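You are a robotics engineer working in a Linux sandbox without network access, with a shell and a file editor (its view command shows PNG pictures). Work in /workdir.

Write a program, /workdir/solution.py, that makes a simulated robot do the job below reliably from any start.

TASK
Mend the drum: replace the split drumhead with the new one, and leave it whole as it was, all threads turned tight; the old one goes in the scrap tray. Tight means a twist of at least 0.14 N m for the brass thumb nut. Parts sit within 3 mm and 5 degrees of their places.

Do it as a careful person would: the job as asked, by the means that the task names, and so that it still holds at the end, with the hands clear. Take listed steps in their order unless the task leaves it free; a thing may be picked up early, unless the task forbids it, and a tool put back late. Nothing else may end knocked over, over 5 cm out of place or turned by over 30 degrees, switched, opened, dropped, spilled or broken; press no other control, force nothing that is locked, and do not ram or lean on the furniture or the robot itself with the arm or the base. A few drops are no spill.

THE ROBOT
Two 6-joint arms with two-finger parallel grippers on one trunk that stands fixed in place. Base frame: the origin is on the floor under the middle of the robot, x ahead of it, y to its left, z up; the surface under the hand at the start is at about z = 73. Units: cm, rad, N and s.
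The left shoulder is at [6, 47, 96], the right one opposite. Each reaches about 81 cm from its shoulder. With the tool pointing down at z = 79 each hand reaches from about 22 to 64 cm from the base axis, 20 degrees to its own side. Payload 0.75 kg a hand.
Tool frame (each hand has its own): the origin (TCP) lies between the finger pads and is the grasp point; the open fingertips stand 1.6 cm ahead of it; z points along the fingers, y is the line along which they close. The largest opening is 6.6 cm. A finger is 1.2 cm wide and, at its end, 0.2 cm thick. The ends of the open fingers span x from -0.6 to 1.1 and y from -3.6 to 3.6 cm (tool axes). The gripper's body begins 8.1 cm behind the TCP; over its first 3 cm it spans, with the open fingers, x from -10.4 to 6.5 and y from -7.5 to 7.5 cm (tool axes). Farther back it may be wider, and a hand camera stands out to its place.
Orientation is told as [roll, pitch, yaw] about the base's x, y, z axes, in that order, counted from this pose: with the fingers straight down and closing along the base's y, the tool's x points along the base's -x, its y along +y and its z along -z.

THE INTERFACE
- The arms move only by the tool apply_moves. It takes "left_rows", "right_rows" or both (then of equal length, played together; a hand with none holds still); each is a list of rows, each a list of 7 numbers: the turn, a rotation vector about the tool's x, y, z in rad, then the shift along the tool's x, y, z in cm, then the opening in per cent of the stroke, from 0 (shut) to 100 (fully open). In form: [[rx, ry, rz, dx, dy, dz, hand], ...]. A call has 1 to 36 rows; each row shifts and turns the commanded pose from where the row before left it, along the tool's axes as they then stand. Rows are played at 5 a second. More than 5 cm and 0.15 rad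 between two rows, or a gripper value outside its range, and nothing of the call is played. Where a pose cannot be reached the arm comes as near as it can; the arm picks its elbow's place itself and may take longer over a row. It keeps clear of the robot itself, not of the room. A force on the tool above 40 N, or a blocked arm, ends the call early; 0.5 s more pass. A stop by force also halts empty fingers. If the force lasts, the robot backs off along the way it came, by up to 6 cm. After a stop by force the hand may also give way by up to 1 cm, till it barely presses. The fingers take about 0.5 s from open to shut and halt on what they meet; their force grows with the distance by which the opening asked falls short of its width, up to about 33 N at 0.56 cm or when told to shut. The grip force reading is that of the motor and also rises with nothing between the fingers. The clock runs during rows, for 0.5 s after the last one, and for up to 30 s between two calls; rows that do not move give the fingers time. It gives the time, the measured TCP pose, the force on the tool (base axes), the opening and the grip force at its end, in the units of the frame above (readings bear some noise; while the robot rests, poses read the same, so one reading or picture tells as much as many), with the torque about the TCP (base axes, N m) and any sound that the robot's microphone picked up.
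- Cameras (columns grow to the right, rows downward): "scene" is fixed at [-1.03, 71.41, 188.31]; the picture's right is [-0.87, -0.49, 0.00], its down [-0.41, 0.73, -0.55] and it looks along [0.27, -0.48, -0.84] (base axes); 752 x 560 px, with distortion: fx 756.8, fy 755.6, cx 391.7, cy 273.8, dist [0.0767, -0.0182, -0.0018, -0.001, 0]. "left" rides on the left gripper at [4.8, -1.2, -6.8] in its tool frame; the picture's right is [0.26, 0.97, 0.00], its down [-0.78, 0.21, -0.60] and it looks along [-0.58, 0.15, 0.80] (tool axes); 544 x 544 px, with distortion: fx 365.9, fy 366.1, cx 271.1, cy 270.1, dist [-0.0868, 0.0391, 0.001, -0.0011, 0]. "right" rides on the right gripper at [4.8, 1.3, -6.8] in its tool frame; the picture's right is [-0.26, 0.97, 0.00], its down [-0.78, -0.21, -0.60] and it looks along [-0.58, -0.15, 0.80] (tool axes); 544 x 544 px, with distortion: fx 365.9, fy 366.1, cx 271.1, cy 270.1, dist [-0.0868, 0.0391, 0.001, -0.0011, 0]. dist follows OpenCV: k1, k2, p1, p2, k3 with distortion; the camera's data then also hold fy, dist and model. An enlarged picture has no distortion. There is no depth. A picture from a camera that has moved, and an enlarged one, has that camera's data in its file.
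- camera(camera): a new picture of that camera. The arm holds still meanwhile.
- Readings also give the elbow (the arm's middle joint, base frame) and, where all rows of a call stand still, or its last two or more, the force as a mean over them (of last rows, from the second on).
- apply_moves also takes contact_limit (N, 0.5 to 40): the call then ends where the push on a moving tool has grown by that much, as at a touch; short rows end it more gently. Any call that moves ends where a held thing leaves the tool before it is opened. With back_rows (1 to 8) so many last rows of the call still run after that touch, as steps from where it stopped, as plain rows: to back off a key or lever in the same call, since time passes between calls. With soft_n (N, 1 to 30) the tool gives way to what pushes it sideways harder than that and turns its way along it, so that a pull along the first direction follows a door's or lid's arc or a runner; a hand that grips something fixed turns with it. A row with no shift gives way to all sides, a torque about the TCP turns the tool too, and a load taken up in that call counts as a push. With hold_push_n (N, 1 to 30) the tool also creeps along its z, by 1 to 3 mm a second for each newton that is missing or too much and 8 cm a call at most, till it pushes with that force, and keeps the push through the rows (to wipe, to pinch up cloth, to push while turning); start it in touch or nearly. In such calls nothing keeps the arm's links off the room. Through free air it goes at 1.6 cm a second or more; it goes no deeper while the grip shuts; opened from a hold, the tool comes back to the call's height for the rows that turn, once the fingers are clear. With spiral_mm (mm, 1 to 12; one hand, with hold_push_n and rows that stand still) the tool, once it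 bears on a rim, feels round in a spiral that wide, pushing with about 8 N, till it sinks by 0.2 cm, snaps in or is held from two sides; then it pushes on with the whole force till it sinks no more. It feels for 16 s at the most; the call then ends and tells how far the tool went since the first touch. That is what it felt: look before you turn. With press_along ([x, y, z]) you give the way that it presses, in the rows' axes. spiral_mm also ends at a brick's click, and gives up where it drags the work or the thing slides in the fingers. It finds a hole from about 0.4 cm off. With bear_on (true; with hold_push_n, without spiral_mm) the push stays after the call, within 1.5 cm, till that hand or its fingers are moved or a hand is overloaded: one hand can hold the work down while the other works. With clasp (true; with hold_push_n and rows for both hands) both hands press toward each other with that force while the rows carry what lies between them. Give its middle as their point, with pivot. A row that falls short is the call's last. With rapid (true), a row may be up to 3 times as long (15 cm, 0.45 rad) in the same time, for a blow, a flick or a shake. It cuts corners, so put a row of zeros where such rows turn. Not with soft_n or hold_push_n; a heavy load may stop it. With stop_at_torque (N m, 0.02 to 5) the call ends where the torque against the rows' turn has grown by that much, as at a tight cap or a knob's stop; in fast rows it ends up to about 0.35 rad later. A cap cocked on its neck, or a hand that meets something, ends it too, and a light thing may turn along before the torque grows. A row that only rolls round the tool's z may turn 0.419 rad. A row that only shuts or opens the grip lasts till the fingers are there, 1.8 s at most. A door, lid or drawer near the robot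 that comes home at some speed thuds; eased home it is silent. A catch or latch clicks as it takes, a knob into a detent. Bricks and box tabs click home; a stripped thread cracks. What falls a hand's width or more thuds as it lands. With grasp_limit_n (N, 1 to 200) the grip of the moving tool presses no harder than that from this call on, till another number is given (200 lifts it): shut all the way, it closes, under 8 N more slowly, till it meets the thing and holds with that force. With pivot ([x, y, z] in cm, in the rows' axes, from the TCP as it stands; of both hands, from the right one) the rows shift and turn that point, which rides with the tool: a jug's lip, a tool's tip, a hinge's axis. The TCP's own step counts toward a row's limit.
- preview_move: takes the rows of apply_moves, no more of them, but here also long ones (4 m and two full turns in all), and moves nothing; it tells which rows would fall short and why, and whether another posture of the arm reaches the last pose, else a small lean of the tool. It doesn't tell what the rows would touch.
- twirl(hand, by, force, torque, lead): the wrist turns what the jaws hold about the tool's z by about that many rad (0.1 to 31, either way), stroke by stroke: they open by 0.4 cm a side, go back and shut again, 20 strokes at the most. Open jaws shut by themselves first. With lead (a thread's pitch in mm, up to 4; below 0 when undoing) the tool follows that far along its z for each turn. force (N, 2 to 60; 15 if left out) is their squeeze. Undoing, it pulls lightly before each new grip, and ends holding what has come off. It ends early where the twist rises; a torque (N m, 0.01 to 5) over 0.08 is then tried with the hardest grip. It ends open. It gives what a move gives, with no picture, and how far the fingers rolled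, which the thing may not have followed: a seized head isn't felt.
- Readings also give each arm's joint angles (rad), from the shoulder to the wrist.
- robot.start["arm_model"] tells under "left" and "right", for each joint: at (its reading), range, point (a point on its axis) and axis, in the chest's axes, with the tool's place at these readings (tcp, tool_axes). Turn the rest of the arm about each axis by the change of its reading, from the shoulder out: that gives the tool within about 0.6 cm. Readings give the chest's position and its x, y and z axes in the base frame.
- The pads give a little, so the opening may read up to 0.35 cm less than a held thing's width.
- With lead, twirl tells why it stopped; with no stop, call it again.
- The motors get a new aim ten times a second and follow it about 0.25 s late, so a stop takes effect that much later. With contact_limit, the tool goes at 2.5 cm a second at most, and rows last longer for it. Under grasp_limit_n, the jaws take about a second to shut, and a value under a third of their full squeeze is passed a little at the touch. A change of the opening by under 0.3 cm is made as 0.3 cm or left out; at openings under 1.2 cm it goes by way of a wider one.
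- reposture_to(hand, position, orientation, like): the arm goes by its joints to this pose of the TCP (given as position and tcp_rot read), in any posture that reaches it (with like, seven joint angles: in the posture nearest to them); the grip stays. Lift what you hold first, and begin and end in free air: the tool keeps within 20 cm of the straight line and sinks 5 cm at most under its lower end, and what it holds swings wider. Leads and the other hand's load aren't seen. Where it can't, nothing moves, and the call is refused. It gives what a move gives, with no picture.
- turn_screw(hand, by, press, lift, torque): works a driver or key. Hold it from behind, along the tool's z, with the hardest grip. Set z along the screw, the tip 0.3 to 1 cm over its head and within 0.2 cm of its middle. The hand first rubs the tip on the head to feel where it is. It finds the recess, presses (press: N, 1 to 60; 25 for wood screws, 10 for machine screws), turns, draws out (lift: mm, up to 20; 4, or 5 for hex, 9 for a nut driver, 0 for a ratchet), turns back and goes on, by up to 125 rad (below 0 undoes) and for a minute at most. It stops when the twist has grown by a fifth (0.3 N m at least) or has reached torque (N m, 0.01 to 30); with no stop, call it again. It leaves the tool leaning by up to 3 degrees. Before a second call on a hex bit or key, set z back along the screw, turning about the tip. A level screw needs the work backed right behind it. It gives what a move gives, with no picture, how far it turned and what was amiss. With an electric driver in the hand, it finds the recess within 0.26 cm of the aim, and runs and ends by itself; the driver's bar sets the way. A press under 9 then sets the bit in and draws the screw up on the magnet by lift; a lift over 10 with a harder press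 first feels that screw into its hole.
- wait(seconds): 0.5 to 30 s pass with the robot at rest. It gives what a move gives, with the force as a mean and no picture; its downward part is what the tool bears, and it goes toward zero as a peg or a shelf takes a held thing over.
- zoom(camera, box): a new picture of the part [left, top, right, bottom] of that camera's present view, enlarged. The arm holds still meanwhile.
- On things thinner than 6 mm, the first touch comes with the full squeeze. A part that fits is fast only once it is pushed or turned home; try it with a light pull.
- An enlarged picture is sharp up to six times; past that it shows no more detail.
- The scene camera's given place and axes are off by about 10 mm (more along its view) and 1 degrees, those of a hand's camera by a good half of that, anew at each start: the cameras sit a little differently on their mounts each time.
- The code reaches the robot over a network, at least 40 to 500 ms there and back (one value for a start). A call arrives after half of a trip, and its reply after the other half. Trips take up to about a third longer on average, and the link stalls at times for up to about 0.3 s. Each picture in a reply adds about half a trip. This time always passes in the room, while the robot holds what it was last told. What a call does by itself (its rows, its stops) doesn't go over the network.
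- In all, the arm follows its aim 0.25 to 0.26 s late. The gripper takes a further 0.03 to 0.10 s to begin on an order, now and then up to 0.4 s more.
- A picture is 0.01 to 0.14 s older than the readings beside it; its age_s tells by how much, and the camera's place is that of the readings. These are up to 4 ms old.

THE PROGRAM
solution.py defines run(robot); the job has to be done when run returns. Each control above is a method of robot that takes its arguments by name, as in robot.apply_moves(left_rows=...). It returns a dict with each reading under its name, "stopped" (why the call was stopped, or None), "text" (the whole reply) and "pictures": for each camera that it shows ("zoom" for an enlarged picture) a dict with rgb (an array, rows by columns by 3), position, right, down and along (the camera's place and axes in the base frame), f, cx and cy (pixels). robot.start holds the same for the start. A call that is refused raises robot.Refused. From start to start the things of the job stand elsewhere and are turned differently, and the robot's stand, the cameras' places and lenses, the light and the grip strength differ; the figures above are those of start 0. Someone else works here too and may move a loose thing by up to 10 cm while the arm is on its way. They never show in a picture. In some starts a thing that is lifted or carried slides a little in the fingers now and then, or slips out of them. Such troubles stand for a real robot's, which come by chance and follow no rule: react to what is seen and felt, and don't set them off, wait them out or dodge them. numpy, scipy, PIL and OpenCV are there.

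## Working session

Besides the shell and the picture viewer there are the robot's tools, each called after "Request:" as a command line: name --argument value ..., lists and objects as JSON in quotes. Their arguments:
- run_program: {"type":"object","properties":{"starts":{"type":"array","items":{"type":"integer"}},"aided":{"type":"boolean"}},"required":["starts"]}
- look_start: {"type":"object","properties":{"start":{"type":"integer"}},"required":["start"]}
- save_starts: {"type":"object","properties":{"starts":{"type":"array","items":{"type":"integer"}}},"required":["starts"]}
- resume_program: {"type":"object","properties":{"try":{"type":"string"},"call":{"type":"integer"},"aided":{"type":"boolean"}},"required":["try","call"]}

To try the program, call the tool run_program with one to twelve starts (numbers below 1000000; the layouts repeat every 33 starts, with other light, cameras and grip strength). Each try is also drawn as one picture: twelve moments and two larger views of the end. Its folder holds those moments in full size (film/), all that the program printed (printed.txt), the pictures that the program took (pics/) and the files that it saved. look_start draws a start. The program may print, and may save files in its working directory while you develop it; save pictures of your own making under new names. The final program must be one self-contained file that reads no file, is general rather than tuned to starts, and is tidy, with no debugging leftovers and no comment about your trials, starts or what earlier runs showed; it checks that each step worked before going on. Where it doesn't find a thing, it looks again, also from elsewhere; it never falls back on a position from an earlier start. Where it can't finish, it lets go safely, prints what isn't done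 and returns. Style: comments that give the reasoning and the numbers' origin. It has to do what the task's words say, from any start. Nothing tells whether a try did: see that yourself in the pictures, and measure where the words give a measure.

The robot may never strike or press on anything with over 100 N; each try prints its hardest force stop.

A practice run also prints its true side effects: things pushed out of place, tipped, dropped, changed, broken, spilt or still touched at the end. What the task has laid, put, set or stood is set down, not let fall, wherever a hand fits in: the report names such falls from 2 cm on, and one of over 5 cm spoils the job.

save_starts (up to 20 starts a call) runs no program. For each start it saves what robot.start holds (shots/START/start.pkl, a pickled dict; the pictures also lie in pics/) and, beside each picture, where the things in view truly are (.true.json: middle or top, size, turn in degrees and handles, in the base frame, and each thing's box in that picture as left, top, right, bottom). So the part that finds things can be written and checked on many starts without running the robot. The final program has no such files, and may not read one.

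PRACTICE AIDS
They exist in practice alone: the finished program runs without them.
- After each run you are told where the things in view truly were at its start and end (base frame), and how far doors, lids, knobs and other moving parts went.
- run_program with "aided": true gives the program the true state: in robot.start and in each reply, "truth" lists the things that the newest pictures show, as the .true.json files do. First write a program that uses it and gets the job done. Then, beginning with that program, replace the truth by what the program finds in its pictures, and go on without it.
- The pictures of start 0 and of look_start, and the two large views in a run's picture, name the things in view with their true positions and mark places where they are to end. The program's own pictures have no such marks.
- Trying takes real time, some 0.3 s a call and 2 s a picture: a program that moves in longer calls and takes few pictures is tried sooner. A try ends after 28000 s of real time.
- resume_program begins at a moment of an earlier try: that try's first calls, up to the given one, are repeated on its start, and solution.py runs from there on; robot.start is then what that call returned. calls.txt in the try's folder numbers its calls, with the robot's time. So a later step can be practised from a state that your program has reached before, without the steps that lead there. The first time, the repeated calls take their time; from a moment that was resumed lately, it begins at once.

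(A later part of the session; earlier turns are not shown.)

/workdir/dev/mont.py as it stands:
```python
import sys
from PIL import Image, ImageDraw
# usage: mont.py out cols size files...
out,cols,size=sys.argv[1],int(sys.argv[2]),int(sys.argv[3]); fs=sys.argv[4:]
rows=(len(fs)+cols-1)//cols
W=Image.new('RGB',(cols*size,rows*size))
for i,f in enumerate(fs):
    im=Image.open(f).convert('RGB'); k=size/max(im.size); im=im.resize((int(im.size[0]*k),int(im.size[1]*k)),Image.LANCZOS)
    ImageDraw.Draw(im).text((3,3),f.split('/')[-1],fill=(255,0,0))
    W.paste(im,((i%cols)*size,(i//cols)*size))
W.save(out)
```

```bash
cd /workdir; grep -E "locate" runs/020_start24/log.txt | cut -c1-100 | head -6; grep -E "^(stand|stood)" runs/020_start*/log.txt | cut -c6-120 | head -30; python3 dev/mont.py dev/m0.png 3 544 runs/020_start3/k04[68]*.jpg runs/020_start11/k01[02]*.jpg runs/020_start11/k08[35]*.jpg; ls runs/020_start*/ck*
```

```text
[40] locate drum 0.94 322 [-0.339  0.33   0.01   0.003  0.002 -0.051]
[41] locate drum 0.96 337 [ 0.022 -0.009 -0.034  0.003  0.001  0.   ]
[43] locate drum 0.92 338 [0.402 1.039 0.023 0.003 0.008 0.133]
[45] locate drum 0.92 358 [-0.602  0.839 -0.02   0.001  0.007  0.14 ]
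[47] locate drum 0.91 359 [-0.267  0.866 -0.031  0.002  0.007  0.141]
[49] locate drum 0.92 358 [-0.403  0.881 -0.035  0.001  0.006  0.143]
020_start11/log.txt:stand [ 33. -10.  73.] [ 32.937 -10.101  73.02 ]
020_start11/log.txt:stood [ 32.99  -10.096  73.   ] [32.6, -10.0, 74.2] y-96.0 t0
020_start11/log.txt:stand [ 44. -19.  73.] [ 44.08  -18.926  73.044]
020_start11/log.txt:stood [ 44.162 -18.9    73.   ] [43.6, -18.9, 74.2] y-42.0 t0
020_start11/log.txt:stand [33.  4. 73.] [33.129  4.02  72.921]
020_start11/log.txt:stood [33.081  4.057 73.   ] [33.0, 4.1, 74.2] y-41.0 t0
020_start11/log.txt:stand [ 36. -15.  73.] [ 36.064 -14.819  73.003]
020_start11/log.txt:stood [ 36.125 -14.773  73.   ] [35.6, -14.7, 74.2] y74.0 t0
020_start11/log.txt:stand [33. 10. 73.] [33.066 10.091 72.971]
020_start11/log.txt:stood [33.024 10.12  73.   ] [32.9, 10.2, 74.2] y85.0 t0
020_start11/log.txt:stand [43. 15. 73.] [43.1   14.822 73.035]
020_start11/log.txt:stood [43.273 14.792 73.   ] [43.1, 14.6, 74.2] y7.0 t0
020_start24/log.txt:stand [37. 17. 73.] [36.99  16.942 72.857]
020_start24/log.txt:stood [37.126 16.871 73.   ] [36.3, 17.5, 74.2] y3.0 t1
020_start24/log.txt:stand [34.  5. 73.] [34.135  4.932 73.008]
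020_start24/log.txt:stood [34.03   4.991 73.   ] [33.3, 5.7, 74.2] y38.0 t0
020_start24/log.txt:stand [35. 12. 73.] [35.114 12.07  72.981]
020_start24/log.txt:stood [35.114 12.07  73.   ] [32.6, 14.1, 74.1] y-145.0 t90
020_start3/log.txt:stand [ 33. -20.  73.] [ 33.348 -19.838  73.105]
020_start3/log.txt:stood [ 33.279 -19.709  73.   ] [33.1, -19.4, 74.2] y1.0 t0
020_start3/log.txt:stand [ 29. -12.  73.] [ 29.129 -11.726  73.031]
020_start3/log.txt:stood [ 29.08  -11.599  73.   ] [28.9, -11.3, 74.2] y-64.0 t0
020_start3/log.txt:stand [ 51. -23.  73.] [ 51.206 -22.889  72.999]
020_start3/log.txt:stood [ 50.997 -22.822  73.   ] [50.9, -22.5, 74.2] y0.0 t0
runs/020_start11/ck0044.pkl
runs/020_start11/ck0096.pkl
runs/020_start11/ck0156.pkl
runs/020_start11/ck0217.pkl
runs/020_start11/ck0242.pkl
runs/020_start11/ck0301.pkl
runs/020_start11/ck0358.pkl
runs/020_start11/ck0408.pkl
runs/020_start24/ck0044.pkl
runs/020_start24/ck0104.pkl
runs/020_start24/ck0160.pkl
runs/020_start24/ck0218.pkl
runs/020_start3/ck0044.pkl
runs/020_start3/ck0104.pkl
runs/020_start3/ck0158.pkl
runs/020_start3/ck0225.pkl
runs/020_start3/ck0239.pkl
```

View /workdir/dev/m0.png

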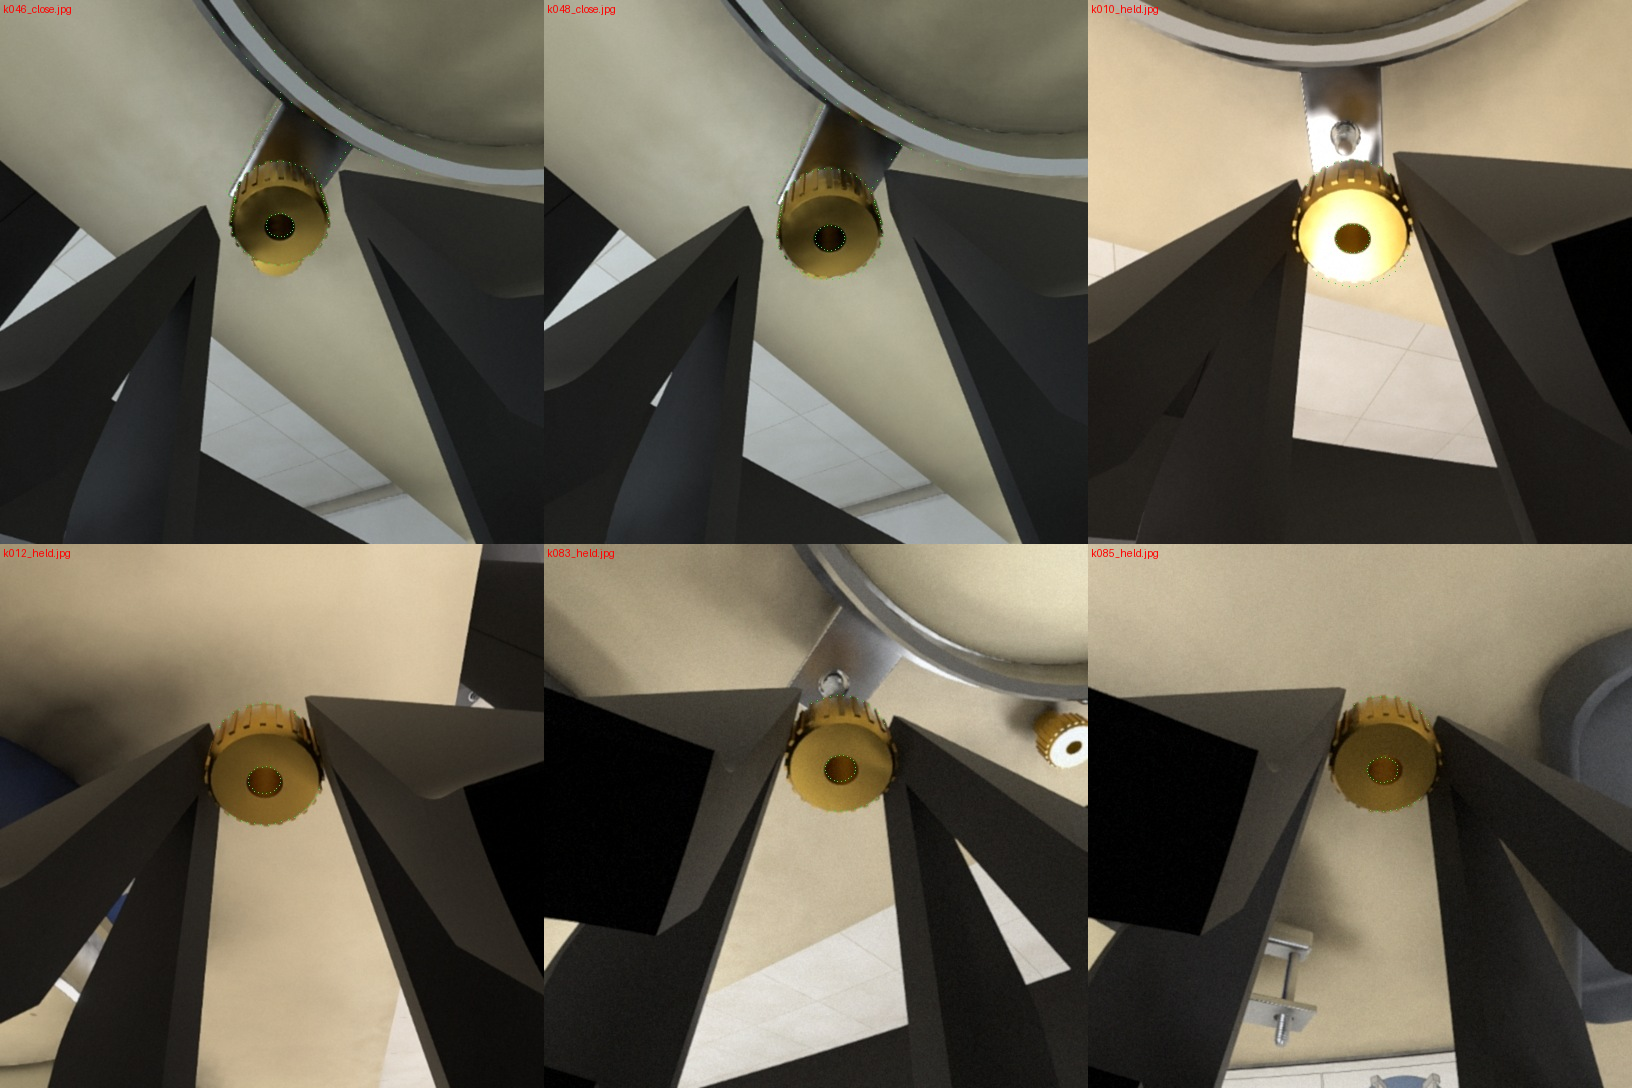

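```bash
cd /workdir; grep -n -B12 -A4 "t90" runs/020_start24/log.txt | cut -c1-170 | head -24
```

```text
134-stroke 5 2.06 433.0
135-[35] close 0.92 246 [ 0.06   0.055  0.063  0.002  0.001 -0.011]
136-   nut 1 0.92 88 lift 0.621 in tool [ 0.007 -0.034  2.379] [52.2, 18.0, 80.0] y92.0 t0  [49.0, 8.2, 76.2] y-78.0 t0
137-   settled 0 [ 0.025 -0.168 -0.292 -0.151  0.053 -0.   ]
138-stroke 6 2.06 445.1
139-[36] held 0.92 48 [-0.174 -0.041  0.205 -0.     0.028 -0.   ]
140-[37] close 0.69 88 [ 0.437 -0.281 -0.006 -0.     0.     0.052]
141-go left [35.001 12.    78.45 ] rise 6 3 -0.5
142-[38] held 0.81 47 [-0.152 -0.094  0.501  0.002 -0.067 -0.   ]
143-   settled 1 [ 0.208  0.037  0.594 -0.014  0.001  0.079]
144-stand [35. 12. 73.] [35.114 12.07  72.981]
145-[39] close 0.19 88 [-0.781  0.598 -0.009  0.     0.     0.   ]
146:stood [35.114 12.07  73.   ] [32.6, 14.1, 74.1] y-145.0 t90
147-== checkpoint 218 t 460.4 nut 1 off
148-go left [43.165 10.384 95.736] rise 3 3 0.8
149-[40] locate drum 0.94 322 [-0.339  0.33   0.01   0.003  0.002 -0.051]
150-bring (np.float64(255.14731831548264), np.float64(47.5), np.float64(1.0), np.float64(-1.7609143306581128)) [49.891  7.509 73.   ] 0.189085669341891
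```

```bash
cd /workdir; python3 dev/mont.py dev/m0.png 3 544 runs/020_start24/k03[689]*.jpg; sed -n '208,219p' runs/020_start24/calls.txt | cut -c1-200; tail -3 runs/020_start24/trim.txt
```

```text
208 445.1 s apply_moves
209 447.0 s apply_moves
210 447.4 s camera
211 451.9 s apply_moves
212 452.3 s camera
213 454.5 s apply_moves
214 456.2 s apply_moves
215 457.3 s apply_moves
216 458.7 s apply_moves
217 460.4 s apply_moves
218 460.9 s camera
219 465.2 s apply_moves
left -1.5 12.0 -7.0 3.0 3.5 -2.5 0.0 0.0 -4.43 0.0 3.61 0.0 0.35 -0.16 -5.21 0.54 0.3 0.14
left -1.5 12.0 7.0 -3.0 -3.5 -2.5 3.07 0.0 2.13 0.0 -12.1 7.02 1.5 1.03 5.93 -2.12 -16.93 4.62
left 1.5 12.0 7.0 -3.0 -3.5 2.5 0.0 0.0 -5.77 6.05 6.7 0.0 1.24 0.47 -9.53 5.57 10.76 7.98
```

```bash
cd /workdir && ls && ls dev parts runs | head -150 && wc -l parts/*.py
```

```text
dev
parts
pics
runs
shots
solution.py
start0
dev:
arm1.py
build.py
col.py
dbg.py
dims.py
e10.py
exp1.py
exp2.py
exp3.py
exp4.py
exp5.py
exp6.py
exp7.py
exp8.py
exp9.py
expu.py
fing.py
fit1.pkl
fit1.py
fit2.pkl
kcal.py
kin.py
lib.py
lib0.py
m0.png
m1.png
m2.png
mont.py
plot.py
summ.py
t1.py
t10.py
t11.py
t2.py
t3.py
t4.py
t5.py
t6.py
t7.py
t8.py
t9.py
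tips.py
top.py
v.png
vis1.py

parts:
00_base.py
10_vision.py
15_models.py
17_find.py
18_bench.py
20_arm.py
30_calib.py
40_workshop.py
50_shift.py
60_nuts.py

runs:
002_start1
004_start0
005_start0
006_start0
006_start1
006_start3
007_start3
008_start3
009_start3
010_start3
011_start3
012_start3
013_start3
014_start3
015_start3
016_start3
017_start3
018_start0
018_start11
018_start13
018_start16
018_start18
018_start2
018_start22
018_start23
018_start24
018_start29
018_start31
018_start4
019_start11
019_start24
019_start3
020_start11
020_start24
020_start3
  132 parts/00_base.py
  229 parts/10_vision.py
  133 parts/15_models.py
   95 parts/17_find.py
   72 parts/18_bench.py
  215 parts/20_arm.py
   66 parts/30_calib.py
  186 parts/40_workshop.py
  104 parts/50_shift.py
  173 parts/60_nuts.py
 1405 total
```

View /workdir/dev/m0.png

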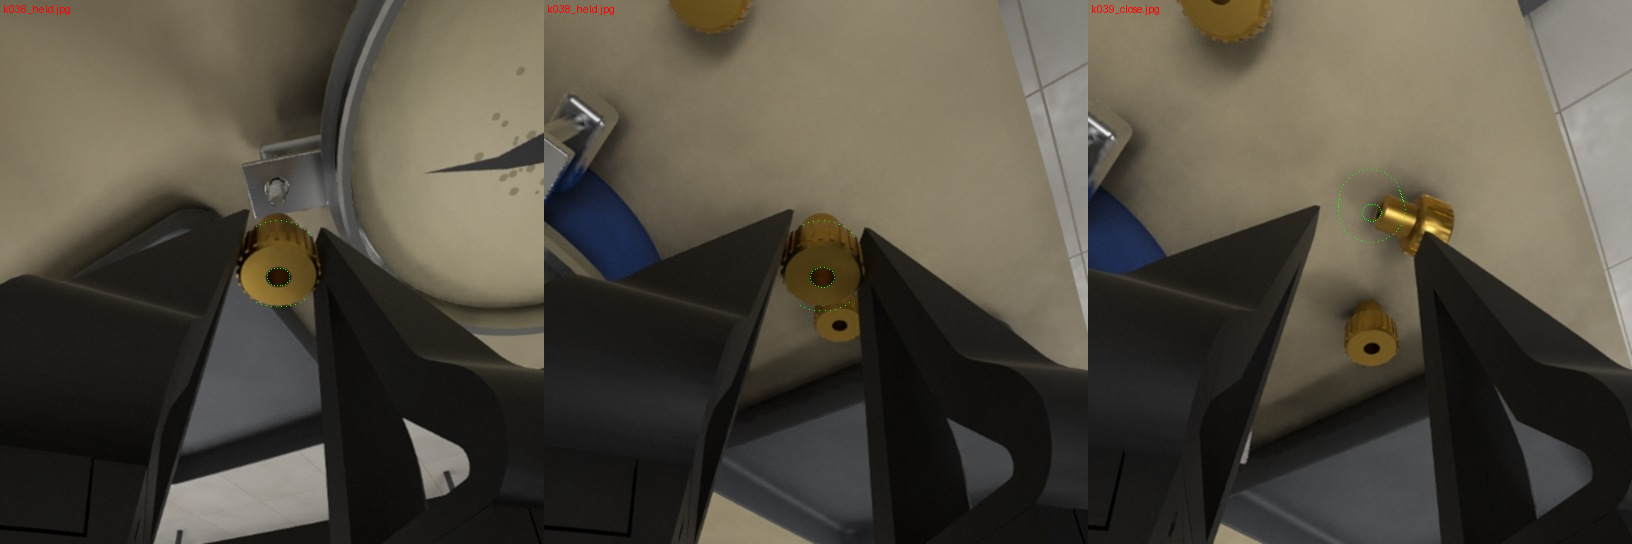

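```bash
cd /workdir && cat parts/00_base.py parts/10_vision.py
```

```text
import math

import cv2
import numpy as np
from scipy.optimize import least_squares
from scipy.spatial.transform import Rotation

UP = np.array([0.0, 0.0, 1.0])
TOOL_DOWN = np.diag([-1.0, 1.0, -1.0])  # tool axes at roll = pitch = yaw = 0
STROKE = 6.6                            # largest opening, cm


def rot(v):
    """Rotation matrix of a rotation vector."""
    return cv2.Rodrigues(np.asarray(v, float))[0]


def rotvec(R):
    return Rotation.from_matrix(R).as_rotvec()


def pose(p=(0, 0, 0), R=None):
    T = np.eye(4)
    T[:3, 3] = p
    if R is not None:
        T[:3, :3] = R
    return T


def inv(T):
    return pose(-T[:3, :3].T @ T[:3, 3], T[:3, :3].T)


def apply(T, P):
    return np.asarray(P, float) @ T[:3, :3].T + T[:3, 3]


def twist(x):
    """Small pose change from six numbers: shift, then rotation vector."""
    return pose(x[:3], rot(x[3:6]))


def untwist(T):
    return np.r_[T[:3, 3], rotvec(T[:3, :3])]


def shifted(T, d):
    return pose(T[:3, 3] + d, T[:3, :3])


def blend(A, B, t):
    """The pose a fraction t of the straight way from A to B."""
    turn = rotvec(A[:3, :3].T @ B[:3, :3])
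    return pose(A[:3, 3] + t * (B[:3, 3] - A[:3, 3]), A[:3, :3] @ rot(t * turn))


def flat(x, y, z, yaw=0.0):
    return pose([x, y, z], rot(UP * yaw))


def levelled(T, z):
    return flat(T[0, 3], T[1, 3], z, bearing(T[:3, 0]))


def lean_of(T):
    """The angle between a pose's z axis and the vertical."""
    return math.acos(min(1.0, abs(T[2, 2])))


def downward(p, yaw):
    """Tool pose with the fingers straight down; the camera then looks toward yaw."""
    return pose(p, rot(UP * yaw) @ TOOL_DOWN)


def heading(a):
    return np.array([math.cos(a), math.sin(a), 0.0])


def bearing(v):
    return math.atan2(v[1], v[0])


def wrap(a, period=2 * math.pi):
    return (a + period / 2) % period - period / 2


def norm(v):
    return float(np.linalg.norm(v))


def unit(v):
    return v / (np.linalg.norm(v, axis=-1, keepdims=True) + 1e-12)


class Chain:
    """Kinematics of one arm from the robot's own arm model."""

    JOINTS = [0, 1, 3, 4, 5, 6]  # the model's third joint is a dummy

    def __init__(self, model, chest):
        j = self.JOINTS
        self.rest = np.array(model["at"])[j]
        self.points = np.array(model["point"])[j] + chest
        self.axes = unit(np.array(model["axis"])[j])
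        self.limits = np.array(model["range"])[j]
        self.tool = pose(np.array(model["tcp"]) + chest,
                         Rotation.from_matrix(np.array(model["tool_axes"]).T).as_matrix())
        self.shoulder = self.points[1]

    def forward(self, q):
        """Tool pose and Jacobian (base axes) at joint angles q."""
        R, t = np.eye(3), np.zeros(3)
        axes, points = np.empty((6, 3)), np.empty((6, 3))
        for i in range(6):
            axes[i], points[i] = R @ self.axes[i], R @ self.points[i] + t
            R = R @ rot(self.axes[i] * (q[i] - self.rest[i]))
            t = points[i] - R @ self.points[i]
        T = pose(t, R) @ self.tool
        return T, np.vstack([np.cross(axes, T[:3, 3] - points).T, axes.T])

    def inverse(self, T, q):
        """Joint angles near q for the tool pose T, or None."""
        q = np.array(q, float)
        for _ in range(40):
            now, J = self.forward(q)
            e = np.r_[T[:3, 3] - now[:3, 3], 20 * rotvec(T[:3, :3] @ now[:3, :3].T)]
            if norm(e) < 2e-3:
                return q
            J[3:] *= 20
            d = np.linalg.solve(J.T @ J + 1e-2 * np.eye(6), J.T @ e)
            q += d * min(1.0, 0.4 / np.abs(d).max())
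        return None


# ---------------------------------------------------------------- pictures

class Shot:
    """A picture with its camera pose and two feature planes: brightness and warmth.

    Warmth, (R - B) / (R + B), hardly depends on shading: brass is about 0.42, the table
    0.13, steel and the new head 0, the shell -0.3.
    """

    def __init__(self, picture):
        self.rgb = picture["rgb"]
        self.height, self.width = self.rgb.shape[:2]
        self.focal = np.array([picture["f"], picture.get("fy", picture["f"])])
        self.centre = np.array([picture["cx"], picture["cy"]])
        self.lens = np.array(picture.get("dist", np.zeros(5)), float)
        axes = np.array([picture["right"], picture["down"], picture["along"]]).T
        self.T = pose(picture["position"], Rotation.from_matrix(axes).as_matrix())
        x = cv2.GaussianBlur(self.rgb.astype(np.float32), (0, 0), 0.8)
        self.light = np.sqrt(x.mean(2) / 64)
        self.warmth = (x[..., 0] - x[..., 2]) / (x[..., 0] + x[..., 2] + 30)
        self.planes = np.dstack([self.light, self.warmth])
        self.hidden = np.zeros((self.height, self.width), np.uint8)

    def project(self, X):
        """Pixels of points in the camera's frame."""
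        n = np.clip(X[..., :2] / np.maximum(X[..., 2:], 0.5), -1.5, 1.5)
        x, y = n[..., 0], n[..., 1]
        k1, k2, p1, p2 = self.lens[:4]
        r = x * x + y * y
        g = 1 + r * (k1 + k2 * r)
        return np.stack([x * g + 2 * p1 * x * y + p2 * (r + 2 * x * x),
                         y * g + p1 * (r + 2 * y * y) + 2 * p2 * x * y], -1) * self.focal + self.centre

    def pixels(self, P):
        return self.project(apply(inv(self.T), P))

    def on_plane(self, uv, z):
        """Where the rays of these pixels meet the level plane at height z."""
        K = np.array([[self.focal[0], 0, self.centre[0]], [0, self.focal[1], self.centre[1]], [0, 0, 1]])
        n = cv2.undistortPoints(np.asarray(uv, float).reshape(-1, 1, 2), K, self.lens)[:, 0]
        rays = np.c_[n, np.ones(len(n))] @ self.T[:3, :3].T
        return self.T[:3, 3] + rays * ((z - self.T[2, 3]) / np.minimum(rays[:, 2:], -1e-3))

    def shows(self, uv):
        i = np.round(uv).astype(int)
        u, v = i[..., 0], i[..., 1]
        inside = (u >= 2) & (v >= 2) & (u < self.width - 2) & (v < self.height - 2)
        return inside & (self.hidden[np.clip(v, 0, self.height - 1), np.clip(u, 0, self.width - 1)] == 0)

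    def hide(self, P, margin=4):
        """Mark the convex hull of these points as covering the view."""
        X = apply(inv(self.T), P)
        X = X[X[:, 2] > 1.0]
        if len(X) > 2:
            hull = cv2.convexHull(np.round(self.project(X)).astype(np.int32))
            cv2.fillConvexPoly(self.hidden, hull, 1)
            cv2.polylines(self.hidden, [hull], True, 1, 2 * margin + 1)


# What an edge has on its inner side; it decides which change across the edge counts.
ANY, BRASS, BLUE, DARK, LIGHT = range(5)


class Outline:
    """The edges of a thing as seen from `eye`, and the solids that may cover them."""

    def __init__(self, eye):
        self.eye = eye
        self.edges, self.tubes, self.boxes = [], [], []
        self.detail = 2 if 0 < eye[2] < 23 else 1  # from close by, edges are longer in the picture

    def add(self, P, along, outward, kind):
        self.edges.append([P, np.broadcast_to(along, P.shape), np.broadcast_to(outward, P.shape),
                           np.broadcast_to(kind, len(P))])

    def circle(self, c, r, z, n, kind=ANY, facing=0):
        """A level circle; facing = 1 keeps only the arc toward the eye, -1 the arc away."""
        a = (np.arange(n * self.detail) + 0.5) * 2 * math.pi / (n * self.detail)
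        e = np.c_[np.cos(a), np.sin(a), 0 * a]
        P = e * r + [c[0], c[1], z]
        keep = ((self.eye - P) * e).sum(1) * facing >= 0
        self.add(P, np.cross(UP, e), e, np.where(keep, kind, -1))

    def flanks(self, c, r, z0, z1, n, kind=ANY):
        """The two silhouette lines of an upright cylinder."""
        v = self.eye[:2] - c[:2]
        half = math.acos(min(1.0, r / (norm(v) + 1e-9)))
        for a in (bearing(v) + half, bearing(v) - half):
            foot = heading(a) * r + [c[0], c[1], 0]
            self.line(foot + UP * z0, foot + UP * z1, n, heading(a), kind if half > 0 else -1)

    def line(self, A, B, n, outward, kind=ANY):
        t = (np.arange(n * self.detail) + 0.5) / (n * self.detail)
        self.add(A + t[:, None] * (B - A), unit(B - A), outward, kind)

    def in_sight(self, P):
        """Which points no solid covers; solids are shrunk a little so that their own edges pass."""
        e = 0.03
        d = unit(self.eye - P)
        d = np.where(np.abs(d) < 1e-6, 1e-6, d)
        clear = np.ones(len(P), bool)
        for c, inner, outer, z0, z1 in self.tubes:
            ta, tb = (z0 + e - P[:, 2]) / d[:, 2], (z1 - e - P[:, 2]) / d[:, 2]
            t0, t1 = np.maximum(np.minimum(ta, tb), 0), np.maximum(ta, tb)
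            o, v = P[:, :2] - c[:2], d[:, :2]
            nearest = np.clip(-(o * v).sum(1) / (v * v).sum(1), t0, t1)
            r0, r1, rn = (np.linalg.norm(o + t[:, None] * v, axis=1) for t in (t0, t1, nearest))
            clear &= ~((t1 > t0) & (rn < outer - e) & (np.maximum(r0, r1) > inner + e))
        for yaw, low, high in self.boxes:
            R = rot(UP * yaw)
            o, v = P @ R, d @ R
            v = np.where(np.abs(v) < 1e-6, 1e-6, v)
            ta, tb = (np.array(low) + e - o) / v, (np.array(high) - e - o) / v
            clear &= np.maximum(np.minimum(ta, tb).max(1), 0) >= np.maximum(ta, tb).min(1)
        return clear


def edge_samples(shot, outline_of, T, cover=None):
    """The visible edge points of a thing at pose T: pixels, normals in the picture, kinds, and
    how far each moves along its normal for a twist of the thing about its own origin."""
    C = inv(shot.T) @ T
    outline = outline_of(inv(C)[:3, 3])
    P, along, outward, kind = (np.concatenate(x) for x in zip(*outline.edges))
    X = apply(C, P)
    keep = (kind >= 0) & (X[:, 2] > 2) & shot.shows(shot.project(X))
    keep[keep] = outline.in_sight(P[keep])
    if cover is not None:
        cover_of, at = cover
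        keep[keep] = cover_of(apply(inv(at), shot.T[:3, 3])).in_sight(apply(inv(at) @ T, P[keep]))
    P, X, along, outward, kind = P[keep], X[keep], along[keep], outward[keep], kind[keep]
    uv = shot.project(X)
    G = np.stack([(shot.project(X + 0.01 * C[:3, i]) - uv) / 0.01 for i in range(3)], -1)
    normal = unit(np.einsum("nij,nj->ni", G, along)[:, ::-1] * [1, -1])
    a = np.einsum("ni,nij->nj", normal, G)
    sign = np.where((a * outward).sum(1) < 0, -1.0, 1.0)[:, None]
    return uv, normal * sign, kind, np.c_[a, np.cross(P, a)] * sign


def edge_strength(shot, uv, normal, kind, reach):
    """Edge strength (0 to 1) at each pixel step within `reach` along each normal."""
    steps = np.arange(-reach - 1, reach + 2)
    grid = (uv[:, None] + steps[None, :, None] * normal[:, None]).astype(np.float32)
    aside = (normal[:, None, ::-1] * [1, -1]).astype(np.float32)
    v = sum(cv2.remap(shot.planes, grid + j * aside, None, cv2.INTER_LINEAR,
                      borderMode=cv2.BORDER_REPLICATE) for j in (-1, 0, 1)) / 3
    slope = (v[:, 2:] - v[:, :-2]) / 2
    light, warmth, k = slope[..., 0], slope[..., 1], kind[:, None]
    s = np.select([k == ANY, k == BRASS, k == BLUE, k == DARK, k == LIGHT],
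                  [np.hypot(light, 1.5 * warmth), -warmth, warmth, light, -light])
    s = np.maximum(s, 0) * shot.shows(grid[:, 1:-1])
    return s / (s + 0.03)  # 0.03 a pixel is a clear edge; glints count for little more


class Fit:
    """A fitted pose, the share of its edges that were found, and its information matrix."""

    def __init__(self, T, share=0.0, count=0, information=None):
        self.T, self.share, self.count, self.information = T, share, count, information


def fit_edges(shots, outline_of, T, spread, reaches=(12, 6, 4), prior=None, cover=None):
    """Move the pose T until the thing's outline lies on the edges in the shots.

    `spread` is the prior's standard deviation for each part of the twist. Each point is drawn
    softly toward all edges near it, over a shrinking range, so a wrong neighbour seldom wins.
    """
    prior = T if prior is None else prior
    stiffness = np.diag(1 / np.array(spread, float) ** 2)
    for reach in reaches:
        parts = []
        for shot in shots:
            uv, normal, kind, J = edge_samples(shot, outline_of, T, cover)
            if len(uv):
                parts.append((edge_strength(shot, uv, normal, kind, reach + 2), kind, J))
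        if sum(len(p[1]) for p in parts) < 8:
            return Fit(T)
        s, kind, J = (np.concatenate(x) for x in zip(*parts))
        left, mid, right = s[:, :-2], s[:, 1:-1], s[:, 2:]
        peak = (mid >= left) & (mid > right) & (mid > 0.21)
        place = np.arange(-reach - 1, reach + 2) + peak * 0.5 * (left - right) / np.minimum(
            left - 2 * mid + right, -1e-9)
        trust = np.where(kind == ANY, 1.0, 2.0)
        strength = peak * mid * trust[:, None]
        x0, x = untwist(inv(prior) @ T), np.zeros(6)
        for sigma in np.geomspace(reach / 2, max(reach / 8, 0.8), 8):
            gap = place - (J @ x)[:, None]
            w = strength * np.exp(-0.5 * (gap / sigma) ** 2)
            total = w.sum(1)
            pull = (w * gap).sum(1) / (total + 1e-9)
            # Neighbouring points err alike, so each counts as if it were three sigma uncertain.
            weight = trust * total / (total + 0.15) / (3 * sigma) ** 2
            H = (J.T * weight) @ J
            x += np.linalg.solve(H + stiffness, J.T @ (weight * pull) - stiffness @ (x0 + x))
        T = T @ twist(x)
    return Fit(T, float((total > 0.15).mean()), len(total), H)


def search_edges(shots, outline_of, T, twists, blur=2.0, cover=None):
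    """Of many small twists of T, the one that puts most of the outline on edges."""
    score = np.zeros(len(twists))
    for shot in shots:
        uv, normal, kind, J = edge_samples(shot, outline_of, T, cover)
        if not len(uv):
            continue
        moves = np.round(twists @ J.T).astype(np.int32)
        reach = int(min(np.abs(moves).max() + 1, 120))
        s = edge_strength(shot, uv, normal, kind, reach).astype(np.float32)
        s = cv2.GaussianBlur(s * s, (0, 0), sigmaX=blur, sigmaY=0.01)
        s = (s - s.mean(1, keepdims=True)) * np.where(kind == ANY, 1, 2)[:, None]
        score += s[np.arange(len(uv)), np.clip(moves + reach, 0, 2 * reach)].sum(1)
    return T @ twist(twists[score.argmax()])


def lattice(*ranges):
    """All twists on a grid; each range is (half width, step), or None for a part held at zero."""
    axes = [np.zeros(1) if r is None else np.arange(-r[0], r[0] + r[1] / 2, r[1]) for r in ranges]
    axes += [np.zeros(1)] * (6 - len(axes))
    return np.stack(np.meshgrid(*axes), -1).reshape(-1, 6)


def brass_spots(shot):
    """Middle pixel and area of each brass-coloured patch."""
    table = np.percentile(shot.warmth[shot.light > 1.0], 75) if (shot.light > 1.0).any() else 0.13
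    mask = (shot.warmth > np.clip(table, 0.08, 0.2) + 0.16) & (shot.light > 0.6) & (shot.hidden == 0)
    mask = cv2.morphologyEx(mask.astype(np.uint8), cv2.MORPH_OPEN, np.ones((3, 3), np.uint8))
    _, _, stats, middles = cv2.connectedComponentsWithStats(mask)
    return middles[1:], stats[1:, cv2.CC_STAT_AREA]
```

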